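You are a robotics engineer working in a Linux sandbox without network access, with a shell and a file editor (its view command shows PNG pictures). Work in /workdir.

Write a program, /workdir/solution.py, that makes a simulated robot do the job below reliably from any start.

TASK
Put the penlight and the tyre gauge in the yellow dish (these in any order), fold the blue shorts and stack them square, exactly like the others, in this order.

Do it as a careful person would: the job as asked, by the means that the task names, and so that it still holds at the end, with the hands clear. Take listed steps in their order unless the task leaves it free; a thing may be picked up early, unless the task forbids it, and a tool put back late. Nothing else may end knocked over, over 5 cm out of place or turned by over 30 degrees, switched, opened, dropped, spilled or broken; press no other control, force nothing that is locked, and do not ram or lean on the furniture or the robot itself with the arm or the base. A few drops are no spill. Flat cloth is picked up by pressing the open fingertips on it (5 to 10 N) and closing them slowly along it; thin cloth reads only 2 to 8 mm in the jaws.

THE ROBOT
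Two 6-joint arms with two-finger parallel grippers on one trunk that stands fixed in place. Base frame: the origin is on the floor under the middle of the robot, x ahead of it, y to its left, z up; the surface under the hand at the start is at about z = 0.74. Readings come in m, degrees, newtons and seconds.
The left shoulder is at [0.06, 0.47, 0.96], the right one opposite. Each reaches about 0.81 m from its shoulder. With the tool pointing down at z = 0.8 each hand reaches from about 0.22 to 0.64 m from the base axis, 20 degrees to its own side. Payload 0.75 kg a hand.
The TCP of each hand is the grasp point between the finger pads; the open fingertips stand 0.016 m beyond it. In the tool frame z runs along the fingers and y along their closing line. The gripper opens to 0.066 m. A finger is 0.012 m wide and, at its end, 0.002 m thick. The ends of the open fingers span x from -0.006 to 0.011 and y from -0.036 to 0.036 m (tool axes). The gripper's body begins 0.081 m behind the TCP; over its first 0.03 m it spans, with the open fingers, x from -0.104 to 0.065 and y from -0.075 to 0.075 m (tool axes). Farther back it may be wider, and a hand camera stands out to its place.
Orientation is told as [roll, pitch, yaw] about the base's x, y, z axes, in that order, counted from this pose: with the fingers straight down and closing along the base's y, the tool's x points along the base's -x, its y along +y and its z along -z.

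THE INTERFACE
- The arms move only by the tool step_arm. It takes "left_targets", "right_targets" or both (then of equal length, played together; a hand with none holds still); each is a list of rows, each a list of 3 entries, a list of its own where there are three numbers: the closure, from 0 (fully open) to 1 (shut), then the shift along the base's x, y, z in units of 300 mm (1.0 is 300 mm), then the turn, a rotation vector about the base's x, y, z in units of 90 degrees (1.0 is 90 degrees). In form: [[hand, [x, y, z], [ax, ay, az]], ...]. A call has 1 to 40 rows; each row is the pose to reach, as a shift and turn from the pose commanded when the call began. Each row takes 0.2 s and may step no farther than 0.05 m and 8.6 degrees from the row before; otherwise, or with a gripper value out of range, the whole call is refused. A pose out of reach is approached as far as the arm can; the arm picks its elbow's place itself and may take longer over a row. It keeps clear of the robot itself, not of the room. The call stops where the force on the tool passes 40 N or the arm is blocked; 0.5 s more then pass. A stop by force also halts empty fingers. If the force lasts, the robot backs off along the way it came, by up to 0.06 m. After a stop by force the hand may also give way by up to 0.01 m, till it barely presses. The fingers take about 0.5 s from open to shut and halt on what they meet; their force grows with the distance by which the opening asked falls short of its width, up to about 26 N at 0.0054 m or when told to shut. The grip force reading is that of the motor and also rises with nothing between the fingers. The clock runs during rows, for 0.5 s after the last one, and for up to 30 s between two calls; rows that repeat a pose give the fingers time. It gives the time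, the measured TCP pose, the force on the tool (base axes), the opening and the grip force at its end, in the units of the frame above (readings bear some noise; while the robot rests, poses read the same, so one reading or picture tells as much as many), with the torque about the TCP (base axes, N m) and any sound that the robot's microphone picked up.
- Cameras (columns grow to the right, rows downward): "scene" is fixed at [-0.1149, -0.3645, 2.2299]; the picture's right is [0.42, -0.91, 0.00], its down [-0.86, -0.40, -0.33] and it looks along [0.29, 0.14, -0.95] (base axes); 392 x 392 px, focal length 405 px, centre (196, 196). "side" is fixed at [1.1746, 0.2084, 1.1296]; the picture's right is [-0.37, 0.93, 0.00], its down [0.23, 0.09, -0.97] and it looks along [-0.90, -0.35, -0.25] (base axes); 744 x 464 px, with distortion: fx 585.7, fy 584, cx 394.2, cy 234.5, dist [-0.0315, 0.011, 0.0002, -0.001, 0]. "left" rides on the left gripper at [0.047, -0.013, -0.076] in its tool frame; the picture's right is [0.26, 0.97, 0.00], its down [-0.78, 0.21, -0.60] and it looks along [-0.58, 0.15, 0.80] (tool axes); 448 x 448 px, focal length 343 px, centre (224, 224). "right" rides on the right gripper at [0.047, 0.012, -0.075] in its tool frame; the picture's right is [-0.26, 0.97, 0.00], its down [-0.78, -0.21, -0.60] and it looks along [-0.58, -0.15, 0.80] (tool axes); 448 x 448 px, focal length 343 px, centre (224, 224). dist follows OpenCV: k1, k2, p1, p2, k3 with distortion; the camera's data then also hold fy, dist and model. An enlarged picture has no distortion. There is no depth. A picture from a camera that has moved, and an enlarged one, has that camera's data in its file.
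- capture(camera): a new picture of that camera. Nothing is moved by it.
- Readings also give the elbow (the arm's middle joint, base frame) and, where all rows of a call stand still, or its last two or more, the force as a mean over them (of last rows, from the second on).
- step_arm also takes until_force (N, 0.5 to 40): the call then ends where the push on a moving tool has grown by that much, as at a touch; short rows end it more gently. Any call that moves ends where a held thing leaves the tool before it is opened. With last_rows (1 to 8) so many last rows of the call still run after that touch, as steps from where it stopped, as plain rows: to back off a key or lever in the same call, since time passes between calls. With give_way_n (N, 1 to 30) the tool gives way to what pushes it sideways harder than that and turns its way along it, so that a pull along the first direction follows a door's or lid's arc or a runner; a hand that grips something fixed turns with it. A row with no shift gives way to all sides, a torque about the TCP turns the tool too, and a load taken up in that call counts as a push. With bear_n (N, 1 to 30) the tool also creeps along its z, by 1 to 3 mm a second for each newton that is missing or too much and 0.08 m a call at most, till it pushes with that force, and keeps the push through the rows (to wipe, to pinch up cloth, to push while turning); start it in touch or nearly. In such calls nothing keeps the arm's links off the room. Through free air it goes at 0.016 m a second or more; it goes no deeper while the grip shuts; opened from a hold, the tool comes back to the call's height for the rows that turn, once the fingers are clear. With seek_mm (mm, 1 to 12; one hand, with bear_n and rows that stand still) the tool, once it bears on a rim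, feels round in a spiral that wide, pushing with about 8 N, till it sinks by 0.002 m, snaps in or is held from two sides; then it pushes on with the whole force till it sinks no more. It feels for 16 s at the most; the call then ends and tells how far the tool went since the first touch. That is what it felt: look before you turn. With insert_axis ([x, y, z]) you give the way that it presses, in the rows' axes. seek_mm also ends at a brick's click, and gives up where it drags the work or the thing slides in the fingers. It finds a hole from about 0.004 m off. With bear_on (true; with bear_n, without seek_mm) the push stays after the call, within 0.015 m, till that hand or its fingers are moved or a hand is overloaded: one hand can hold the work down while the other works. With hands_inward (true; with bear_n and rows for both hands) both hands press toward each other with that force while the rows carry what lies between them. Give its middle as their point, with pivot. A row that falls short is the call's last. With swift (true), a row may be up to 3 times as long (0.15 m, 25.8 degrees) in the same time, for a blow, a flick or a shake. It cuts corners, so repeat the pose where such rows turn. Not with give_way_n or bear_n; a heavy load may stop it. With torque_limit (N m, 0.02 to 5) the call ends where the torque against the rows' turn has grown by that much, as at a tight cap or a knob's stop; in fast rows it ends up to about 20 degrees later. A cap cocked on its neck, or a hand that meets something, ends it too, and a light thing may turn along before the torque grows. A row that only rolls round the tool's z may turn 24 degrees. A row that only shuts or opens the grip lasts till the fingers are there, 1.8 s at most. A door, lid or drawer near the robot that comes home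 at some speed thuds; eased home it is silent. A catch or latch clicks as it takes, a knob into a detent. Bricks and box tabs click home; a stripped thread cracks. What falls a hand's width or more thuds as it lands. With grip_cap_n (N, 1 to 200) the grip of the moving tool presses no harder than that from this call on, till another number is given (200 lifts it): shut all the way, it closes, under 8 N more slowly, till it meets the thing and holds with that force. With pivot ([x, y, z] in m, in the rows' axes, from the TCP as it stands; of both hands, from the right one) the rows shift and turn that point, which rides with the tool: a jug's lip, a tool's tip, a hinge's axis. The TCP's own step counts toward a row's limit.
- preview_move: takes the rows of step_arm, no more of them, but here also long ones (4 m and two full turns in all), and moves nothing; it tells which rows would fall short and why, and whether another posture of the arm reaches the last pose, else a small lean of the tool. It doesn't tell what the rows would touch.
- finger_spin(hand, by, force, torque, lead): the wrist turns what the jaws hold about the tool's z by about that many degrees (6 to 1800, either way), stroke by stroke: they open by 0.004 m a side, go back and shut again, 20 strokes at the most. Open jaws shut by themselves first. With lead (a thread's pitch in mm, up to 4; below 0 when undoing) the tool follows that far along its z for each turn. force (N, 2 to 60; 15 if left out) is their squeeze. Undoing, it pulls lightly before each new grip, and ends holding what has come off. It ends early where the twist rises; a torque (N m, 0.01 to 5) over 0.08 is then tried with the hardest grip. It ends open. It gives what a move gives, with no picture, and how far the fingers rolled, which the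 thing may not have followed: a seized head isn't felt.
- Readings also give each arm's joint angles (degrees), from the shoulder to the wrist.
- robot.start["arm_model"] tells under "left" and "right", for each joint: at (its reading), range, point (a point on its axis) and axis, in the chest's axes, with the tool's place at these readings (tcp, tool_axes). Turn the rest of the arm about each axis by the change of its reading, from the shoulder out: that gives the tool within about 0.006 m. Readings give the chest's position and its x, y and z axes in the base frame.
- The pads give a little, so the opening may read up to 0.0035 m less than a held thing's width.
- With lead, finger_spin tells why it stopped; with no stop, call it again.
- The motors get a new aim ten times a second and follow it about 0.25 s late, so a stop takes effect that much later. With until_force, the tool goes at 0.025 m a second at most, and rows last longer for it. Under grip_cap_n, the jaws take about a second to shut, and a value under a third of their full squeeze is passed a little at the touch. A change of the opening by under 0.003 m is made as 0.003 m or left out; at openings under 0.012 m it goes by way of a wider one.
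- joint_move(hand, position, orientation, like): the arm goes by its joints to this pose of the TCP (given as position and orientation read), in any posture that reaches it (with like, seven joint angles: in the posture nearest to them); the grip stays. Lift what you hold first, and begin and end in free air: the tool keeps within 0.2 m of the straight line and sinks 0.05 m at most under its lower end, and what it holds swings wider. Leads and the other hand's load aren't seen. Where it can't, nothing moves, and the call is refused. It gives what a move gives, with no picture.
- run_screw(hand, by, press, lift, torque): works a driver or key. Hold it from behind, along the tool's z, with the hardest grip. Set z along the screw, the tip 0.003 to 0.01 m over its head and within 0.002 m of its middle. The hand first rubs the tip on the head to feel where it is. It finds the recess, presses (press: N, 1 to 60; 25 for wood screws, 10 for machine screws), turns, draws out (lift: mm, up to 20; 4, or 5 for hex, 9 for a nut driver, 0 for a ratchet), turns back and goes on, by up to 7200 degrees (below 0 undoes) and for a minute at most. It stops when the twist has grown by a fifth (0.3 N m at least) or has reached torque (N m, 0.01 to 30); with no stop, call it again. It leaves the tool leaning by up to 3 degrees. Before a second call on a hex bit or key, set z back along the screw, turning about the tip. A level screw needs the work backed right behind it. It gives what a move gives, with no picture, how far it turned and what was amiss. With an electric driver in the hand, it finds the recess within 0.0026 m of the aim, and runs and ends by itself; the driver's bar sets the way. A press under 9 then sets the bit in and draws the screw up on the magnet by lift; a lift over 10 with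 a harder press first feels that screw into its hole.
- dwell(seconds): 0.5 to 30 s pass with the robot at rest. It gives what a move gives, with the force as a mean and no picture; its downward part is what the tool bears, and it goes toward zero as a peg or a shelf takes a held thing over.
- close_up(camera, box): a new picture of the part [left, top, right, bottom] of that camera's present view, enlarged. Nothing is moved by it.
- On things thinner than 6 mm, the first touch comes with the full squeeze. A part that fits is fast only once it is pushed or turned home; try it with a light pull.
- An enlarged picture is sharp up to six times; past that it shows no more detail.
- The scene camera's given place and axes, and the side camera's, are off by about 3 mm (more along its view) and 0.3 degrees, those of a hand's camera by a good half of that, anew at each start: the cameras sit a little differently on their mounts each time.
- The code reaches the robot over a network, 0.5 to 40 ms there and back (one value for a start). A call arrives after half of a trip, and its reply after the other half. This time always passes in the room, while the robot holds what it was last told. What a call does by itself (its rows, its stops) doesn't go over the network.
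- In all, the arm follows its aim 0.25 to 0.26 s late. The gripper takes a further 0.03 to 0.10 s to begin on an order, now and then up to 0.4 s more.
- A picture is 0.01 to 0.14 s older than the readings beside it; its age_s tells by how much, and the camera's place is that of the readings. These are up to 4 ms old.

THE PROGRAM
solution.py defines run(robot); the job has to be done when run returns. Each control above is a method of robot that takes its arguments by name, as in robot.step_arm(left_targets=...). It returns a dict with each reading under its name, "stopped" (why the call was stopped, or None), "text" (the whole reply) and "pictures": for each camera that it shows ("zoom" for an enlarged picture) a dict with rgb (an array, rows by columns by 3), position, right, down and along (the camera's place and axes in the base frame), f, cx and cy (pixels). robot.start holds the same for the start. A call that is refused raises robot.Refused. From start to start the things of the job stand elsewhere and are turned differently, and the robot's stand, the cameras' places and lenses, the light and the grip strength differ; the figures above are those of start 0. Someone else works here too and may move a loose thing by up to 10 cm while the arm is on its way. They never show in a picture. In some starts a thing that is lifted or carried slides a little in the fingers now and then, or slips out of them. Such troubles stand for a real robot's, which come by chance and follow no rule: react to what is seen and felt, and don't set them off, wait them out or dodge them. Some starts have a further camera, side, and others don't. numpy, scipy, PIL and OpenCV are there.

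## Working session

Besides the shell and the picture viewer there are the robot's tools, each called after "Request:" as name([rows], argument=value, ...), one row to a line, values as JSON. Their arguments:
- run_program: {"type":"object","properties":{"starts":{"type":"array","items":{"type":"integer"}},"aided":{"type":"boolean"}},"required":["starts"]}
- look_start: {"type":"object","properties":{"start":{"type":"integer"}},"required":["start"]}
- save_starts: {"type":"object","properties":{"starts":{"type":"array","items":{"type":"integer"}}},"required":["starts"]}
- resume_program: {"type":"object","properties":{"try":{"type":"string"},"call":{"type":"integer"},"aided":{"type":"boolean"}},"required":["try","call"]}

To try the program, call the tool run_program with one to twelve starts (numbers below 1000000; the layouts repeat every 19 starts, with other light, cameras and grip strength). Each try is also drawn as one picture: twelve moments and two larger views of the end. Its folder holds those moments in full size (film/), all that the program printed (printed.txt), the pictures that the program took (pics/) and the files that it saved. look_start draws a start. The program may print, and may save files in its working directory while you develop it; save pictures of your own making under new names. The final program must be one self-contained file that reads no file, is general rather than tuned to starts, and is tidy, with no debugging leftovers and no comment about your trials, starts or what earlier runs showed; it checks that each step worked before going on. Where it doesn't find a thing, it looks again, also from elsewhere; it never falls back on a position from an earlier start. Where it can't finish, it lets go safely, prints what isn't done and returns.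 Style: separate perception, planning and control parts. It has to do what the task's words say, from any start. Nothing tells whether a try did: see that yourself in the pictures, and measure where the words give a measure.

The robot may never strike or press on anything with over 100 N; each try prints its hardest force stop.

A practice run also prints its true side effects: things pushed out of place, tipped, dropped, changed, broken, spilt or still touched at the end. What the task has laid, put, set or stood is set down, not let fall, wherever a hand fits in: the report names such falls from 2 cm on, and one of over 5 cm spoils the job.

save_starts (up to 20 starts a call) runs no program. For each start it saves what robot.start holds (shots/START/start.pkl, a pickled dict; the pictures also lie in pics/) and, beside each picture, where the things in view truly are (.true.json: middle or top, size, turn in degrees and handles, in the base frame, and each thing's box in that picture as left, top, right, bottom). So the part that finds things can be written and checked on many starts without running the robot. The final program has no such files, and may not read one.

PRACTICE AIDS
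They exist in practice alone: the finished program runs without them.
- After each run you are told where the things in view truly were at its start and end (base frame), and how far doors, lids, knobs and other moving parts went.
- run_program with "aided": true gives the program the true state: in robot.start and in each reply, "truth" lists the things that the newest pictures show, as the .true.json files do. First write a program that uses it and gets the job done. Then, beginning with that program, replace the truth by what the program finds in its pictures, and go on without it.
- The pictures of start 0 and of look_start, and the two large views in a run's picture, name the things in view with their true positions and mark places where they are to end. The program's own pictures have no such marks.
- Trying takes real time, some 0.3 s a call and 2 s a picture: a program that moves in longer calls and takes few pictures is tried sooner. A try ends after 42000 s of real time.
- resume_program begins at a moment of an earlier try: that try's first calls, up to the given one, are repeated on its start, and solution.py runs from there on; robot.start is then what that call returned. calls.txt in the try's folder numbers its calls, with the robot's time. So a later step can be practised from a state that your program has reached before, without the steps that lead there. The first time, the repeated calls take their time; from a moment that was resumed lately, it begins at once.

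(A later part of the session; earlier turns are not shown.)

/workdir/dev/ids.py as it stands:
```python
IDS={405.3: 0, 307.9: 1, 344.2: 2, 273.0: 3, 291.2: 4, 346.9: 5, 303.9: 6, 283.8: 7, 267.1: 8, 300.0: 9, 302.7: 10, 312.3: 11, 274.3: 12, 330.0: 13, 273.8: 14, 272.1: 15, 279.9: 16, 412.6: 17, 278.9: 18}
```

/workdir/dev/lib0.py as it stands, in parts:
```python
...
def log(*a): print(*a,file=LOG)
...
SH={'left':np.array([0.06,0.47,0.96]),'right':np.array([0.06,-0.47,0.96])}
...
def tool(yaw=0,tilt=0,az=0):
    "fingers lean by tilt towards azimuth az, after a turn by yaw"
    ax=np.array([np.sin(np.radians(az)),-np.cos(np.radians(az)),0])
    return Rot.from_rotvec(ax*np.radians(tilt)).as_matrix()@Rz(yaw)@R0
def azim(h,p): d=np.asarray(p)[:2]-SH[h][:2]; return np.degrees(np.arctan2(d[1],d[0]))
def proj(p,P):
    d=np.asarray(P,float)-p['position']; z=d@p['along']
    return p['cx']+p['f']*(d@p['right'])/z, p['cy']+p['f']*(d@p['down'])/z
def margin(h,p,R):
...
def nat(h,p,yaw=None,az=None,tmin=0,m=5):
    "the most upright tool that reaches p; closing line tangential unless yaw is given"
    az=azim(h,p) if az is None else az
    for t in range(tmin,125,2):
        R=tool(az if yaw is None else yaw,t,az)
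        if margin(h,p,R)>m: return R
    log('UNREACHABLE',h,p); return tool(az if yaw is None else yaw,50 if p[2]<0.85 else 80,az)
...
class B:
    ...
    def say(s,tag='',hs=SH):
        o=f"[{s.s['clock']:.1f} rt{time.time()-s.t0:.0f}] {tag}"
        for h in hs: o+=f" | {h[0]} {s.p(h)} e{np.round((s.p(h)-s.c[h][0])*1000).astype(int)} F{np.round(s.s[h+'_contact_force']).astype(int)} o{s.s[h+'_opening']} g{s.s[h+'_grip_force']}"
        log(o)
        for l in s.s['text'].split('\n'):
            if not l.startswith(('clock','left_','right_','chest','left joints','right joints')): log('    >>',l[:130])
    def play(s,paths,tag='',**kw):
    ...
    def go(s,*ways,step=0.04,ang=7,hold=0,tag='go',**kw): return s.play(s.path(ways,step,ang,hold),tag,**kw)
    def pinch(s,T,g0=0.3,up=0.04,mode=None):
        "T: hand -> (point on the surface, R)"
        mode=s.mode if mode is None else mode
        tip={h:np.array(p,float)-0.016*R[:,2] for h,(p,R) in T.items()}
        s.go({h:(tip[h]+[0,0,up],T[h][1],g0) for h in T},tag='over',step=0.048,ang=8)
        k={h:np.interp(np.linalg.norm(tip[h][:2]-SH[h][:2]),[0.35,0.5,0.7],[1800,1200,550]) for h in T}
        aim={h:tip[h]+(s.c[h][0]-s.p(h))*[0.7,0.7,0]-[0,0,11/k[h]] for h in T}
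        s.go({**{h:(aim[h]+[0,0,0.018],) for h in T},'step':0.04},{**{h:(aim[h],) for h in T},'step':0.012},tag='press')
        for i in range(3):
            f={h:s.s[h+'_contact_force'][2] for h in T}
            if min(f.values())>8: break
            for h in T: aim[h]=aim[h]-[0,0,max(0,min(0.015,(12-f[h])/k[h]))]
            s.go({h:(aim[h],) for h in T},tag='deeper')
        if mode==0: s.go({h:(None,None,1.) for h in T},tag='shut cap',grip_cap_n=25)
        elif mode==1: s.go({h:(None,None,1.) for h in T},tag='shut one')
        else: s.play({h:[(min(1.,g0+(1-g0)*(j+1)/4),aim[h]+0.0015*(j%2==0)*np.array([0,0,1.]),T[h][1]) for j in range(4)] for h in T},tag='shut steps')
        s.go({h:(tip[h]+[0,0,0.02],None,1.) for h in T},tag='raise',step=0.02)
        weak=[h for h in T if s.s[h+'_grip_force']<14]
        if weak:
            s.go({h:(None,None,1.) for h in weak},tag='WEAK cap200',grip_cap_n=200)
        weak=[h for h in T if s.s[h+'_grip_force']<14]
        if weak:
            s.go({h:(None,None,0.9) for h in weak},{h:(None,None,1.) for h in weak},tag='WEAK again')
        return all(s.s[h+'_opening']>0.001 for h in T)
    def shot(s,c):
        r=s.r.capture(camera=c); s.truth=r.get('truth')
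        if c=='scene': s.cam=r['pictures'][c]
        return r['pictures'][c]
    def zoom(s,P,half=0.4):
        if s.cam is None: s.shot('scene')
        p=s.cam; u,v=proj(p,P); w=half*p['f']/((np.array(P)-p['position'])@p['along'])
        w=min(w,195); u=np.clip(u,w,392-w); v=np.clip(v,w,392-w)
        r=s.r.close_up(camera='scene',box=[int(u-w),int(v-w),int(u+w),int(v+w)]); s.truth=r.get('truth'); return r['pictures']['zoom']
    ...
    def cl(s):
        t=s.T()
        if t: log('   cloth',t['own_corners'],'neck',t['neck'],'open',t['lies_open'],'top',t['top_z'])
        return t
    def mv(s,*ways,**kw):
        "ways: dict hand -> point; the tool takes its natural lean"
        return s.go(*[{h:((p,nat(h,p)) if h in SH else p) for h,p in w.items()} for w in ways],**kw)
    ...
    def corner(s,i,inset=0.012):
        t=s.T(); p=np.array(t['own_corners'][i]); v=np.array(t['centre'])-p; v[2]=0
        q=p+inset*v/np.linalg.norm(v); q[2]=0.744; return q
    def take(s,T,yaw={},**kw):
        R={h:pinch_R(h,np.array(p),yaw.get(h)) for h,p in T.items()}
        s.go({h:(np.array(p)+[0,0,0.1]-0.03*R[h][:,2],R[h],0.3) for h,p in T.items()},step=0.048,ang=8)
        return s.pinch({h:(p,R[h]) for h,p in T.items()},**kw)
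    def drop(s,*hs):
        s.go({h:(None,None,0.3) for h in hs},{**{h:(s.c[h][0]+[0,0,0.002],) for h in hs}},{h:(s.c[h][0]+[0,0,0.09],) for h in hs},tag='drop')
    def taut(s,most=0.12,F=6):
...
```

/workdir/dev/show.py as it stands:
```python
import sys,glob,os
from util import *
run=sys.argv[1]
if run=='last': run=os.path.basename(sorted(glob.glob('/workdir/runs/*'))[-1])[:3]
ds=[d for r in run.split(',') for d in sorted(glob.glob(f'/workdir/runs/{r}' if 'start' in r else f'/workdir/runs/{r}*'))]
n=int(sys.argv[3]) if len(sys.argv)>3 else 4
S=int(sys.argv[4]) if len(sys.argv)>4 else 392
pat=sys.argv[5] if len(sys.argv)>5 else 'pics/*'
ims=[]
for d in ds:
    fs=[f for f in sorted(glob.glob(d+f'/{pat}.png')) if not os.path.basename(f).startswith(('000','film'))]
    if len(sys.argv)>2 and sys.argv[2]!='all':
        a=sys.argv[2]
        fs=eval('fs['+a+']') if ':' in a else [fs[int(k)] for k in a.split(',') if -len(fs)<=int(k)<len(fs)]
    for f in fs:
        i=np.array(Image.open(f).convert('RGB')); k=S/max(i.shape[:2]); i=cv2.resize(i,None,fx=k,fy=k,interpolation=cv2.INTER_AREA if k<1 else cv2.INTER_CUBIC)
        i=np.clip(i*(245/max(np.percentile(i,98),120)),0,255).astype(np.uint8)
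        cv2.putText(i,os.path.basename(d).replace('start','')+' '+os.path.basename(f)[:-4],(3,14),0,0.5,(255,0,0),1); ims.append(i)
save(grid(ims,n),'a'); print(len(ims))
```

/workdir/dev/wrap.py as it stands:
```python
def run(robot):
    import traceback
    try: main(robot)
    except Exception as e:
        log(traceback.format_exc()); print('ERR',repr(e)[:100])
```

View /workdir/view/a.png

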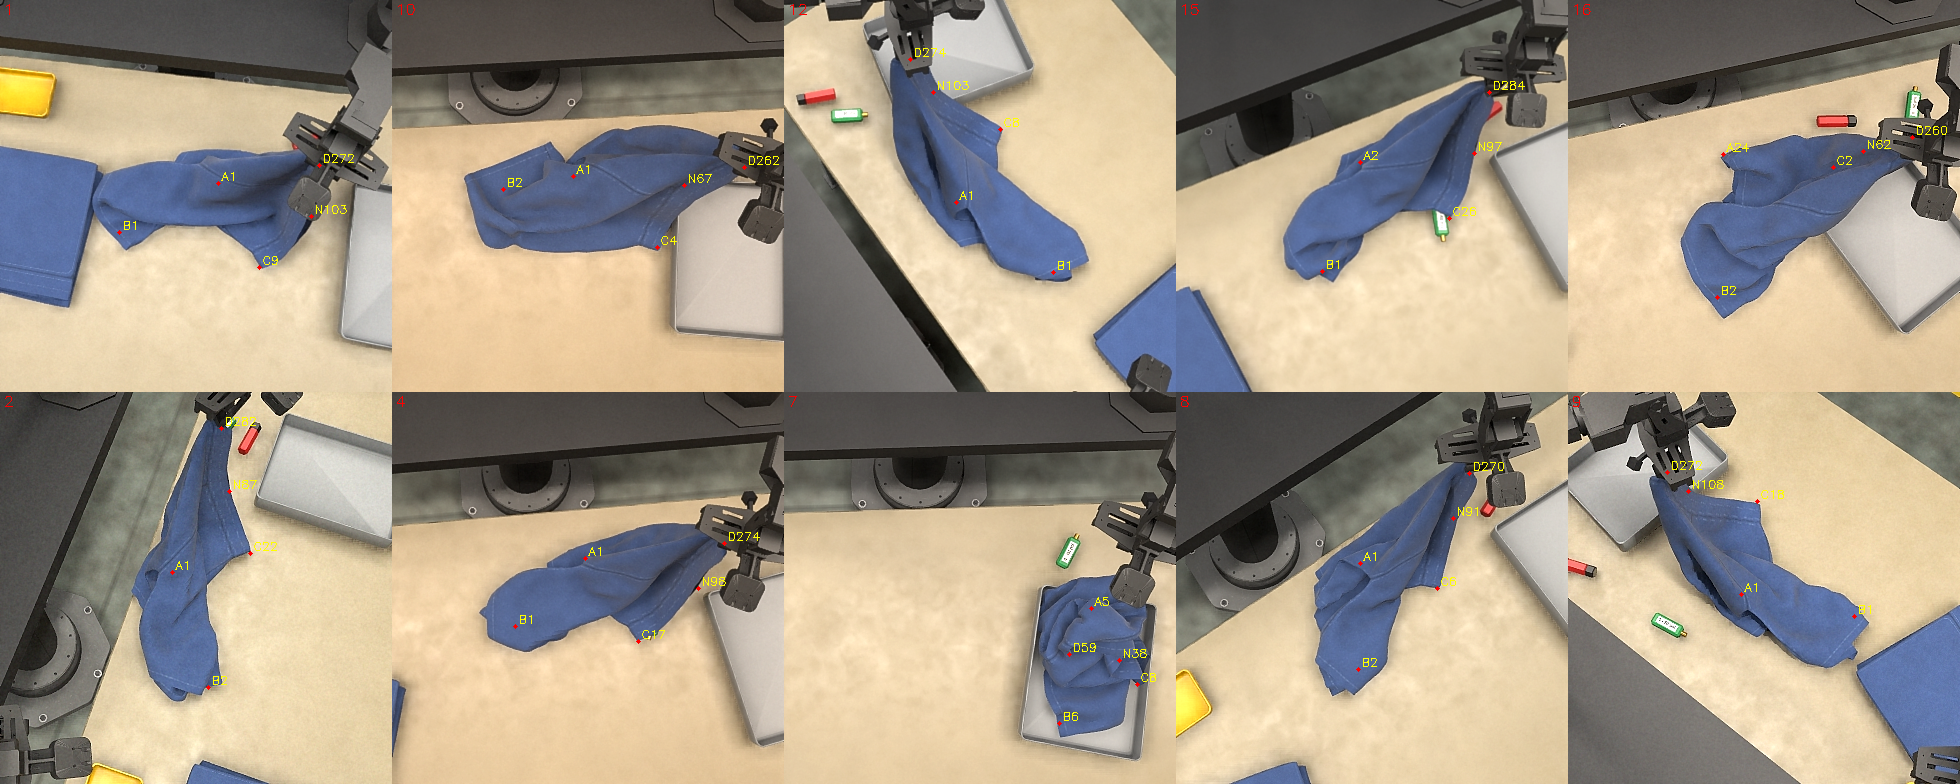

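```bash
cd /workdir/dev; python3 - <<'E'
s=open('lib0.py').read()
a=s.index("        if mode==0:"); b=s.index("        return all(s.s[h+'_opening']>0.001 for h in T)")
s=s[:a]+"""        s.go({h:(None,None,1.) for h in T},tag='shut')
        if s.s['stopped']: s.go({h:(None,None,1.) for h in T},tag='shut2')
        s.go({h:(tip[h]+[0,0,0.025],None,1.) for h in T},tag='raise',step=0.02)
        s.firm(*T)
"""+s[b:]
s=s.replace("    def shot(s,c):","""    def firm(s,*hs):
        weak=[h for h in hs if s.s[h+'_grip_force']<15]
        if weak: s.go({h:(None,None,0.9) for h in weak},{h:(None,None,1.) for h in weak},tag='WEAK')
    def shot(s,c):""")
s=s.replace("'left joints','right joints'","'left joints','right joints','stops so far'")
open('lib0.py','w').write(s)
E
cat > e6.py <<'E'
def lean(h,p,yaw,side=12,m=4):
    "closing line by yaw; leans away from the other hand, and outwards as far as reach needs"
    az=azim(h,p); base=tool(yaw,side,-90 if h=='left' else 90)
    ax=np.array([np.sin(np.radians(az)),-np.cos(np.radians(az)),0])
    for t in range(0,110,2):
        R=Rot.from_rotvec(ax*np.radians(t)).as_matrix()@base
        if margin(h,p,R)>m: return R
    log('UNREACHABLE',h,p); return Rot.from_rotvec(ax*np.radians(60)).as_matrix()@base
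def main(robot):
    b=B(robot); t=b.cl(); K=dict(step=0.048,ang=8)
    for x in b.truth: log(x['name'],x.get('centre'),x.get('yaw'))
    tray=b.T('grey laundry tray')['centre']
    dish=b.T('yellow dish inside')['top']; xe=dish[0]-0.085
    D=b.corner(3); D[2]=0.747
    b.go({'left':([D[0],D[1],0.9],tool(0),0.3),'right':([0.3,-0.4,1.0],tool(25))},**K)
    b.pinch({'left':(D,nat('left',D+[0,0,0.02]))})
    b.mv({'left':[D[0],D[1]-0.03,1.1]},**K); b.firm('left')
    b.mv({'left':[0.5,0.25,1.4]},{'left':[0.45,0.02,1.38]},hold=3,**K)
    y0=min(-0.10,tray[1]-0.28); p=np.array([0.39,y0+0.26,1.02])
    b.mv({'left':[0.41,y0,1.27+0.7*(y0+0.1)]},**K)
    b.go({'left':(p,nat('left',p,yaw=-20))},**K)
    b.zoom([0.45,0.0,0.75],0.36); t=b.cl()
    b.take({'right':b.corner(2,0.015)})
    yc=0.0
    b.mv({'left':[0.45,yc+0.16,1.27],'right':[0.45,yc-0.16,1.27]},**K); b.firm('left','right')
    w=b.taut(0.09,F=7)/2; b.shot('side'); b.cl()
    x1=max(xe+0.05,0.28)
    def both(*ps,w=w,y=yc,**k): return b.mv(*[{'left':[x,y+w,z],'right':[x,y-w,z]} for x,z in ps],**K,**k)
    both((0.66,1.24),(0.70,1.17),(x1+0.07,0.84),(x1,0.768))
    b.drop('right')
    b.mv({'right':[0.28,-0.42,1.0]},**K)
    b.zoom([x1+0.2,yc,0.75],0.36); t=b.cl()
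    C=np.array(t['own_corners'][2]); e=np.array([C[0]+0.01,C[1]+0.01,0.775])
    b.mv({'left':[x1,yc+0.09,0.87]},{'left':[x1,yc-0.07,0.87]},{'left':e},**K)
    b.drop('left')
    b.mv({'left':[0.28,0.3,1.0]},**K)
    b.zoom([x1+0.2,yc,0.75],0.36); t=b.cl()
    C,D=np.array(t['own_corners'][2:]); N=np.array(t['neck']); M=(C+D)/2
    pr=np.array([max(C[0],D[0])+0.02,max(C[1],D[1])+0.02,0.748]); pl=np.array([N[0]+0.02,N[1]-0.022,0.748])
    T={'left':(pl,lean('left',pl,90,15)),'right':(pr,lean('right',pr,-90,15))}
    b.go({h:(p+[0,0.02*np.sign(SH[h][1]),0.12],R,0.3) for h,(p,R) in T.items()},**K)
    b.pinch(T)
    w=np.linalg.norm(pl-pr)/2; y=-0.02
    def two(*ps,**k): return b.go(*[{h:([x,y+s*w,z],lean(h,np.array([x,y+s*w,z]),90*s,15)) for h,s in (('left',1),('right',-1))} for x,z in ps],**K,**k)
    two((x1+0.1,1.0),(0.48,1.25)); b.firm('left','right')
    w=b.taut(0.06,F=6)/2; b.shot('side'); b.cl()
    xf=x1+0.02; L=0.45
    two((xf+0.198,1.24),(xf+0.198,0.74+L),(xf-0.02,0.74+L-0.198),hold=1)
    b.shot('side')
    two((xf+0.12,0.93),(xf+0.22,0.83),(xf+0.255,0.772))
    b.drop('left','right')
    b.mv({'left':[0.28,0.4,1.0],'right':[0.28,-0.42,1.0]},**K)
    b.zoom([xf+0.13,y-0.05,0.75],0.25); t=b.cl()
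E
cat lib0.py ids.py e6.py wrap.py > ../solution.py
```

```text
(no output)
```

Request:
run_program(starts=[12,2,16,15,4,9,1,0], aided=true)

```text
start 12: the program ran to its end; ended at 79 s after 46 calls; force stops 0; side effects: none; picture: runs/009_start12/film.png
truly, at the start (base frame, m): penlight middle [0.296, 0.483, 0.751], turned 156.0 degrees; yellow dish inside top [0.32, -0.47, 0.744], turned -90.0 degrees; tyre gauge middle [0.33, 0.408, 0.749], turned -32.0 degrees; blue shorts middle [0.556, 0.4, 0.777], its own corners (two of the hem, then the upper outer ends) [[0.535, 0.359, 0.745], [0.663, 0.337, 0.745], [0.686, 0.439, 0.75], [0.548, 0.498, 0.746]], the middle of its top edge [0.634, 0.402, 0.745], 18% lying open; grey laundry tray middle [0.577, 0.402, 0.762], turned -14.0 degrees
truly, at the end (base frame, m): penlight middle [0.296, 0.483, 0.751], turned 156.0 degrees; yellow dish inside top [0.32, -0.47, 0.744], turned -90.0 degrees; tyre gauge middle [0.33, 0.408, 0.749], turned -32.0 degrees; blue shorts middle [0.466, 0.03, 0.765], its own corners (two of the hem, then the upper outer ends) [[0.455, 0.092, 0.742], [0.512, -0.134, 0.742], [0.322, -0.017, 0.743], [0.559, -0.053, 0.761]], the middle of its top edge [0.371, -0.037, 0.771], 22% lying open; yellow dish middle [0.32, -0.47, 0.752], turned -90.0 degrees; grey laundry tray middle [0.578, 0.402, 0.762], turned -14.0 degrees; folded blue shorts middle [0.597, -0.401, 0.764], turned -83.0 degrees; folded blue shorts middle [0.59, -0.399, 0.748], turned -86.0 degrees

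start 2: the program ran to its end; ended at 79 s after 45 calls; force stops 0; side effects: none; picture: runs/009_start2/film.png
truly, at the start (base frame, m): penlight middle [0.461, 0.478, 0.751], turned 80.0 degrees; yellow dish inside top [0.42, -0.37, 0.744], turned -90.0 degrees; tyre gauge middle [0.399, 0.481, 0.749], turned -108.0 degrees; blue shorts middle [0.644, 0.415, 0.777], its own corners (two of the hem, then the upper outer ends) [[0.632, 0.37, 0.745], [0.762, 0.375, 0.745], [0.764, 0.48, 0.75], [0.617, 0.51, 0.746]], the middle of its top edge [0.72, 0.434, 0.745], 18% lying open; grey laundry tray middle [0.665, 0.421, 0.762], turned -2.0 degrees
truly, at the end (base frame, m): penlight middle [0.461, 0.478, 0.751], turned 80.0 degrees; yellow dish inside top [0.42, -0.37, 0.744], turned -90.0 degrees; tyre gauge middle [0.399, 0.481, 0.749], turned -108.0 degrees; blue shorts middle [0.571, -0.003, 0.759], its own corners (two of the hem, then the upper outer ends) [[0.558, 0.165, 0.75], [0.697, -0.016, 0.741], [0.55, -0.123, 0.759], [0.657, -0.1, 0.753]], the middle of its top edge [0.58, -0.108, 0.746], 28% lying open; yellow dish middle [0.42, -0.37, 0.752], turned -90.0 degrees; grey laundry tray middle [0.665, 0.427, 0.762], turned -3.0 degrees

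start 16: the program ran to its end; ended at 70 s after 43 calls; force stops 1, the hardest at 64 N; side effects: none; picture: runs/009_start16/film.png
truly, at the start (base frame, m): penlight middle [0.319, 0.287, 0.751], turned 78.0 degrees; yellow dish inside top [0.32, -0.47, 0.744], turned -90.0 degrees; tyre gauge middle [0.319, 0.458, 0.749], turned 155.0 degrees; blue shorts middle [0.55, 0.32, 0.777], its own corners (two of the hem, then the upper outer ends) [[0.558, 0.274, 0.745], [0.674, 0.334, 0.745], [0.632, 0.429, 0.75], [0.486, 0.395, 0.746]], the middle of its top edge [0.611, 0.369, 0.745], 18% lying open; grey laundry tray middle [0.566, 0.334, 0.762], turned 23.0 degrees
truly, at the end (base frame, m): penlight middle [0.319, 0.287, 0.751], turned 78.0 degrees; yellow dish inside top [0.32, -0.47, 0.744], turned -90.0 degrees; tyre gauge middle [0.319, 0.458, 0.749], turned 155.0 degrees; blue shorts middle [0.482, -0.008, 0.76], its own corners (two of the hem, then the upper outer ends) [[0.481, -0.06, 0.741], [0.57, -0.187, 0.741], [0.514, 0.157, 0.742], [0.549, 0.092, 0.767]], the middle of its top edge [0.395, 0.102, 0.753], 32% lying open; yellow dish middle [0.32, -0.47, 0.752], turned -90.0 degrees; folded blue shorts middle [0.546, -0.534, 0.764], turned -78.0 degrees; folded blue shorts middle [0.541, -0.529, 0.748], turned -80.0 degrees; grey laundry tray middle [0.565, 0.337, 0.762], turned 23.0 degrees

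start 15: the program ran to its end; ended at 76 s after 47 calls; force stops 0; side effects: none; picture: runs/009_start15/film.png
truly, at the start (base frame, m): penlight middle [0.378, 0.395, 0.751], turned -77.0 degrees; yellow dish inside top [0.37, -0.42, 0.744], turned -90.0 degrees; tyre gauge middle [0.548, 0.2, 0.749], turned -18.0 degrees; blue shorts middle [0.593, 0.46, 0.777], its own corners (two of the hem, then the upper outer ends) [[0.583, 0.414, 0.745], [0.713, 0.424, 0.745], [0.711, 0.529, 0.75], [0.563, 0.553, 0.746]], the middle of its top edge [0.669, 0.481, 0.745], 18% lying open; grey laundry tray middle [0.614, 0.466, 0.762], turned 1.0 degrees
truly, at the end (base frame, m): penlight middle [0.378, 0.395, 0.751], turned -77.0 degrees; yellow dish inside top [0.37, -0.42, 0.744], turned -90.0 degrees; tyre gauge middle [0.536, 0.19, 0.749], turned -25.0 degrees; blue shorts middle [0.507, 0.02, 0.766], its own corners (two of the hem, then the upper outer ends) [[0.537, 0.1, 0.741], [0.457, -0.106, 0.758], [0.57, 0.093, 0.792], [0.581, 0.043, 0.758]], the middle of its top edge [0.438, 0.116, 0.771], 19% lying open; yellow dish middle [0.37, -0.42, 0.752], turned -90.0 degrees; folded blue shorts middle [0.632, -0.431, 0.764], turned -80.0 degrees; grey laundry tray middle [0.614, 0.47, 0.762], turned 0.0 degrees; folded blue shorts middle [0.626, -0.426, 0.748], turned -82.0 degrees

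start 4: the program ran to its end; ended at 0 s after 0 calls; force stops 0; side effects: none; picture: runs/009_start4/film.png
truly, at the start (base frame, m): penlight middle [0.353, 0.516, 0.751], turned 118.0 degrees; yellow dish inside top [0.37, -0.42, 0.744], turned -90.0 degrees; tyre gauge middle [0.527, 0.224, 0.749], turned -26.0 degrees; blue shorts middle [0.59, 0.456, 0.777], its own corners (two of the hem, then the upper outer ends) [[0.587, 0.41, 0.745], [0.714, 0.441, 0.745], [0.694, 0.544, 0.75], [0.544, 0.543, 0.746]], the middle of its top edge [0.661, 0.489, 0.745], 18% lying open
truly, at the end (base frame, m): penlight middle [0.353, 0.516, 0.751], turned 118.0 degrees; yellow dish inside top [0.37, -0.42, 0.744], turned -90.0 degrees; tyre gauge middle [0.527, 0.224, 0.749], turned -26.0 degrees; blue shorts middle [0.59, 0.456, 0.777], its own corners (two of the hem, then the upper outer ends) [[0.587, 0.41, 0.745], [0.714, 0.441, 0.745], [0.694, 0.544, 0.75], [0.544, 0.543, 0.746]], the middle of its top edge [0.661, 0.489, 0.745], 18% lying open
ERR TypeError("'NoneType' object is not subscriptable")

start 9: the program ran to its end; ended at 87 s after 45 calls; force stops 0; side effects: none; picture: runs/009_start9/film.png
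truly, at the start (base frame, m): penlight middle [0.248, 0.442, 0.751], turned -69.0 degrees; yellow dish inside top [0.27, -0.42, 0.744], turned -90.0 degrees; tyre gauge middle [0.27, 0.209, 0.749], turned -80.0 degrees; blue shorts middle [0.475, 0.473, 0.777], its own corners (two of the hem, then the upper outer ends) [[0.458, 0.43, 0.745], [0.588, 0.419, 0.745], [0.603, 0.522, 0.75], [0.46, 0.57, 0.746]], the middle of its top edge [0.553, 0.482, 0.745], 18% lying open; grey laundry tray middle [0.497, 0.476, 0.762], turned -9.0 degrees
truly, at the end (base frame, m): penlight middle [0.248, 0.442, 0.751], turned -69.0 degrees; yellow dish inside top [0.27, -0.42, 0.744], turned -90.0 degrees; tyre gauge middle [0.267, 0.225, 0.749], turned -87.0 degrees; blue shorts middle [0.457, -0.018, 0.762], its own corners (two of the hem, then the upper outer ends) [[0.526, -0.009, 0.741], [0.533, -0.108, 0.742], [0.478, -0.087, 0.794], [0.538, -0.065, 0.783]], the middle of its top edge [0.518, 0.044, 0.771], 23% lying open; yellow dish middle [0.27, -0.42, 0.752], turned -90.0 degrees; folded blue shorts middle [0.497, -0.329, 0.764], turned -109.0 degrees; grey laundry tray middle [0.498, 0.479, 0.762], turned -9.0 degrees; folded blue shorts middle [0.5, -0.316, 0.748], turned -111.0 degrees

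start 1: the program ran to its end; ended at 71 s after 43 calls; force stops 0; side effects: none; picture: runs/009_start1/film.png
truly, at the start (base frame, m): penlight middle [0.301, 0.319, 0.751], turned 115.0 degrees; yellow dish inside top [0.27, -0.32, 0.744], turned -90.0 degrees; tyre gauge middle [0.29, 0.574, 0.749], turned 156.0 degrees; blue shorts middle [0.513, 0.505, 0.777], its own corners (two of the hem, then the upper outer ends) [[0.5, 0.46, 0.745], [0.63, 0.462, 0.745], [0.635, 0.566, 0.75], [0.488, 0.6, 0.746]], the middle of its top edge [0.59, 0.521, 0.745], 18% lying open; grey laundry tray middle [0.534, 0.51, 0.762], turned -3.0 degrees; yellow dish middle [0.27, -0.32, 0.752], turned -90.0 degrees; folded blue shorts middle [0.534, -0.274, 0.764], turned -92.0 degrees; folded blue shorts middle [0.525, -0.272, 0.748], turned -95.0 degrees
truly, at the end (base frame, m): penlight middle [0.301, 0.319, 0.751], turned 115.0 degrees; yellow dish inside top [0.27, -0.32, 0.744], turned -90.0 degrees; tyre gauge middle [0.29, 0.574, 0.749], turned 156.0 degrees; blue shorts middle [0.467, 0.003, 0.759], its own corners (two of the hem, then the upper outer ends) [[0.534, 0.081, 0.747], [0.455, 0.01, 0.741], [0.38, -0.015, 0.789], [0.539, -0.073, 0.779]], the middle of its top edge [0.523, 0.02, 0.772], 22% lying open; yellow dish middle [0.27, -0.32, 0.752], turned -90.0 degrees; grey laundry tray middle [0.535, 0.515, 0.762], turned -4.0 degrees; folded blue shorts middle [0.534, -0.274, 0.764], turned -92.0 degrees; folded blue shorts middle [0.525, -0.272, 0.748], turned -95.0 degrees

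start 0: the program ran to its end; ended at 77 s after 47 calls; force stops 0; side effects: none; picture: runs/009_start0/film.png
truly, at the start (base frame, m): penlight middle [0.282, 0.1, 0.751], turned -90.0 degrees; yellow dish inside top [0.32, -0.67, 0.744], turned -90.0 degrees; tyre gauge middle [0.343, 0.278, 0.749], turned -22.0 degrees; blue shorts middle [0.521, 0.103, 0.777], its own corners (two of the hem, then the upper outer ends) [[0.509, 0.058, 0.745], [0.639, 0.064, 0.745], [0.64, 0.168, 0.75], [0.493, 0.197, 0.746]], the middle of its top edge [0.597, 0.122, 0.745], 18% lying open; grey laundry tray middle [0.542, 0.109, 0.762], turned -1.0 degrees
truly, at the end (base frame, m): penlight middle [0.282, 0.1, 0.751], turned -90.0 degrees; yellow dish inside top [0.32, -0.67, 0.744], turned -90.0 degrees; tyre gauge middle [0.343, 0.278, 0.749], turned -22.0 degrees; blue shorts middle [0.481, 0.065, 0.78], its own corners (two of the hem, then the upper outer ends) [[0.487, -0.009, 0.741], [0.59, -0.053, 0.742], [0.418, 0.197, 0.782], [0.471, 0.146, 0.794]], the middle of its top edge [0.536, 0.091, 0.786], 20% lying open; yellow dish middle [0.32, -0.67, 0.752], turned -90.0 degrees
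```

```bash
cd /workdir/dev; python3 show.py 009 all 7 280
```

```text
49
```

View /workdir/view/a.png

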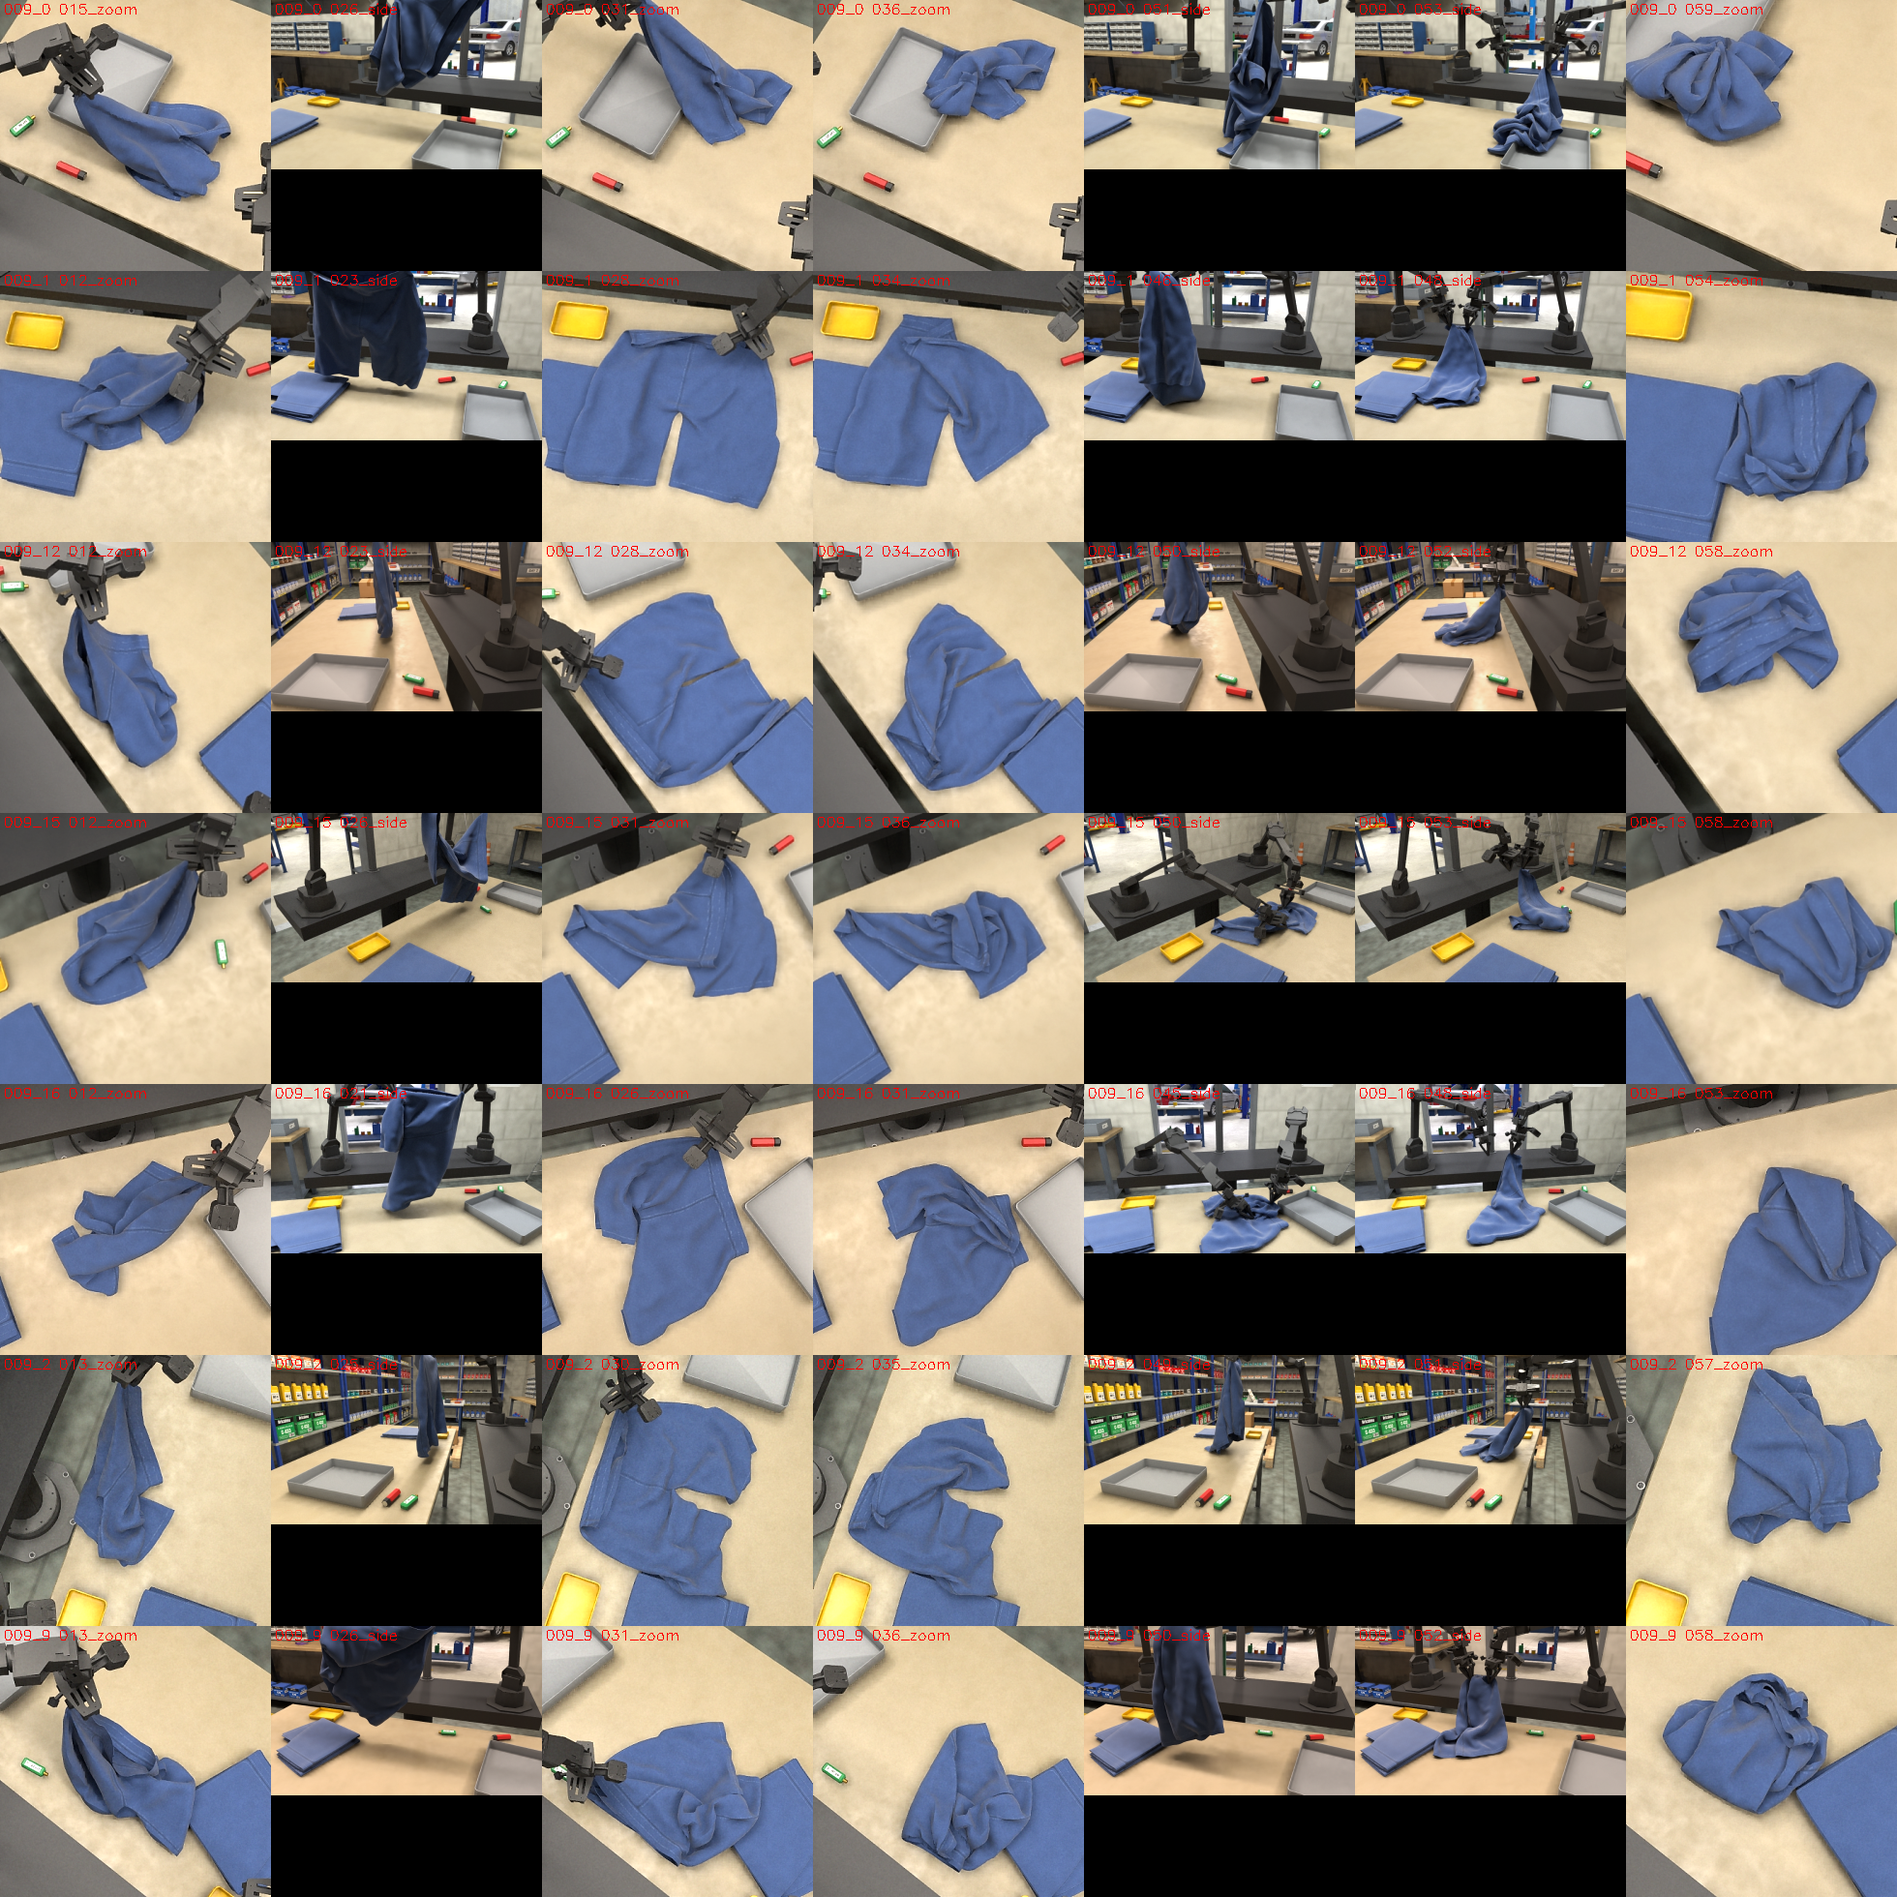

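```bash
cd /workdir/dev
cat >> lib0.py <<'E'
def lean(h,p,yaw,t0=0,az0=0,m=4):
    "closing line by yaw, lean t0 towards az0; leans outwards as far as reach needs"
    az=azim(h,p); base=tool(yaw,t0,az0); p=np.array(p,float)
    ax=np.array([np.sin(np.radians(az)),-np.cos(np.radians(az)),0])
    for t in range(0,110,2):
        R=Rot.from_rotvec(ax*np.radians(t)).as_matrix()@base
        if margin(h,p,R)>m: return R
    log('UNREACHABLE',h,p); return Rot.from_rotvec(ax*np.radians(50)).as_matrix()@base
def blue(rgb):
    f=rgb.astype(np.float32); return (f[...,2]-f[...,0])>0.22*(f[...,2]+10)
def cover(p,P,r=0.04):
    a=np.linspace(-r,r,17); X,Y=np.meshgrid(a,a); k=X**2+Y**2<r*r
    u,v=proj(p,np.array(P)+np.stack([X[k],Y[k],0*X[k]],-1)); m=blue(p['rgb'])
    return m[np.clip(v.astype(int),0,391),np.clip(u.astype(int),0,391)].mean()
def unit(v): v=np.array(v,float); return v/np.linalg.norm(v)
def ang(v): return np.degrees(np.arctan2(v[1],v[0]))
K=dict(step=0.048,ang=8)
E
cat > e7.py <<'E'
def U0(b,xe):
    D=b.corner(3); D[2]=0.747; ty=b.T()['centre'][1]
    b.go({'left':([D[0],D[1],0.9],tool(0),0.3),'right':([0.3,-0.4,1.0],tool(25))},**K)
    b.pinch({'left':(D,nat('left',D+[0,0,0.02]))})
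    b.mv({'left':[D[0],D[1]-0.03,1.1]},**K); b.firm('left')
    b.mv({'left':[0.5,0.25,1.39]},**K)
    xs=max(0.34,xe+0.05); y0=0.47-np.sqrt(0.635**2-(xs-0.06)**2); y1=0.17 if ty>0.2 else 0.1
    def W(p,d): p=np.array(p); return {'left':(p,nat('left',p,yaw=azim('left',p)+d,m=2))}
    for k,d in enumerate([15,60,-30,100,15,-70]):
        b.go(W([xs,y0,1.37],d),hold=3,**K)
        b.go(W([xs,y0+0.02,1.27],d),W([xs+0.01,y1,1.025],d),**K)
        p=b.zoom([0.45,0.0,0.75],0.36); t=b.cl(); C=np.array(t['own_corners'][2]); c=cover(p,C)
        log('TRY',k,d,'C-hand',C-b.p('left'),'cover',round(c,2))
        if c>0.42 or C[2]>0.775 or np.linalg.norm(C[:2]-SH['right'][:2])>0.72 or C[0]<xe+0.03: continue
        v=unit((np.array(t['neck'])-C)*[1,1,0]); q=b.corner(2,0.008)+0.008*v
        if not b.take({'right':q}): b.drop('right'); b.mv({'right':[0.3,-0.4,1.0]},**K); continue
        b.mv({'left':[0.45,0.15,1.25],'right':[0.45,-0.15,1.25]},**K); b.firm('left','right')
        w=b.taut(0.09,F=7); b.shot('scene'); t=b.cl()
        if t['own_corners'][0][2]<0.86 and t['own_corners'][1][2]<0.86 and t['own_corners'][2][2]>1.17: return w/2
        b.go({'right':(None,None,0.3)}); b.mv({'right':[0.3,-0.4,1.0]},**K)
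def sweep(b,w,y,pts,yaw=(0,0),t0=0,**k):
    return b.go(*[{h:([x,y+s*w,z],lean(h,[x,y+s*w,z],a,t,0)) for h,s,a in (('left',1,yaw[0]),('right',-1,yaw[1]))} for x,z,t in pts],**K,**k)
def U1(b,xe,w,yc):
    x1=xe+0.04; x0=0.69; L=0.45; s=max(0,L-(x0-x1)+0.015)
    sweep(b,w,yc,[(0.64,1.24,0),(x0,0.74+L,0),(x0-0.2,0.74+L-0.2,0),(x0-0.2,0.74+L-0.2-s,10),(x1+0.03,0.78,30),(x1,0.768,30)],yaw=(-20,20))
    b.drop('left','right')
    b.go({'left':([0.25,0.3,0.95],tool(0)),'right':([0.28,-0.4,1.0],tool(20))},**K)
    b.zoom([x1+0.2,yc,0.75],0.36); return b.cl()
def U2(b,xe,yc):
    t=b.T(); A,Bc,C,D=np.array(t['own_corners']); N=np.array(t['neck']); u=unit(((A+Bc)/2-N)*[1,1,0])
    p=N+0.025*u; p[2]=0.744; R=tool(ang(u))
    b.go({'left':(p+[0,0,0.12],R,0.3)},**K); b.pinch({'left':(p,R)})
    q=np.array([0.2,p[1],1.02])
    b.go({'left':([p[0]-0.06,p[1],0.82],)},{'left':(q,tool(0,20,0))},**K); b.firm('left')
    b.zoom([0.45,yc,0.75],0.33); t=b.cl(); A,Bc,C,D=np.array(t['own_corners'])
    M=(A+Bc)/2; u=unit((M-q)*[1,1,0]); p=M-0.015*u; p[2]=0.744; a=ang(u)
    R=next(R for R in (tool(a,t,a) for t in range(0,50,3)) if margin('right',p,R)>2)
    b.go({'right':(p+[0,0,0.12],R,0.)},**K); b.pinch({'right':(p,R)},g0=0.)
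    b.zoom([0.45,yc,0.75],0.33)
    w=0.19
    b.go({'left':([0.3,yc+0.14,1.08],tool(-45)),'right':([0.52,yc-0.12,1.0],tool(-40,20,40))},**K)
    sweep(b,w,yc,[(0.48,1.1,0)],yaw=(-90,-90)); b.firm('left','right')
    w=b.taut(0.09,F=7)/2; b.shot('side'); b.cl()
    x1=xe+0.05
    sweep(b,w,yc,[(x1+0.3,1.06,0),(x1+0.29,1.02,0),(x1+0.03,0.785,30),(x1,0.768,35)],yaw=(-90,-90))
    b.drop('left','right')
    b.go({'left':([0.25,0.4,0.95],tool(0)),'right':([0.28,-0.4,1.0],tool(0))},**K)
    b.zoom([x1+0.14,yc,0.75],0.3); return b.cl()
def U3(b,xe,yc):
    t=b.T(); A,Bc,C,D=np.array(t['own_corners']); N=np.array(t['neck']); a=ang(((C+D)/2-N)); n=np.array([np.cos(np.radians(a)),np.sin(np.radians(a)),0]); u=np.array([n[1],-n[0],0])
    pl=N+0.272*u+0.025*n; pr=N+0.272*u+0.235*n; pl[2]=pr[2]=0.748
    Rr=next(R for R in (tool(a,t,a) for t in range(10,52,3)) if margin('right',pr,R)>2)
    T={'left':(pl,tool(a)),'right':(pr,Rr)}
    b.go({h:(p+[0,0,0.12],R,0.3) for h,(p,R) in T.items()},**K); b.pinch(T)
    w=0.1; x1=xe+0.05; y=yc+0.0
    b.go({h:(p+[0,0,0.3],) for h,(p,R) in T.items()},**K); b.firm('left','right')
    sweep(b,w,y,[(0.48,1.07,0)],yaw=(-90,-90))
    w=b.taut(0.06,F=7)/2; b.shot('side'); b.cl()
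    sweep(b,w,y,[(x1+0.28,1.05,0),(x1+0.27,1.0,0),(x1+0.03,0.79,30),(x1,0.772,35)],yaw=(-90,-90))
    b.drop('left','right')
    b.go({'left':([0.25,0.4,0.95],tool(0)),'right':([0.28,-0.4,1.0],tool(0))},**K)
    b.zoom([x1+0.14,y,0.75],0.25); return b.cl()
def main(robot):
    b=B(robot); t=b.cl()
    xe=b.T('yellow dish inside')['top'][0]-0.085; yc=0.0 if t['centre'][1]>0.3 else -0.06
    if b.T('yellow dish inside')['top'][1]>-0.35: yc=0.08
    w=U0(b,xe)
    if w is None: return
    U1(b,xe,w,yc); U2(b,xe,yc); U3(b,xe,yc)
E
cat lib0.py ids.py e7.py wrap.py > ../solution.py
```

```text
(no output)
```

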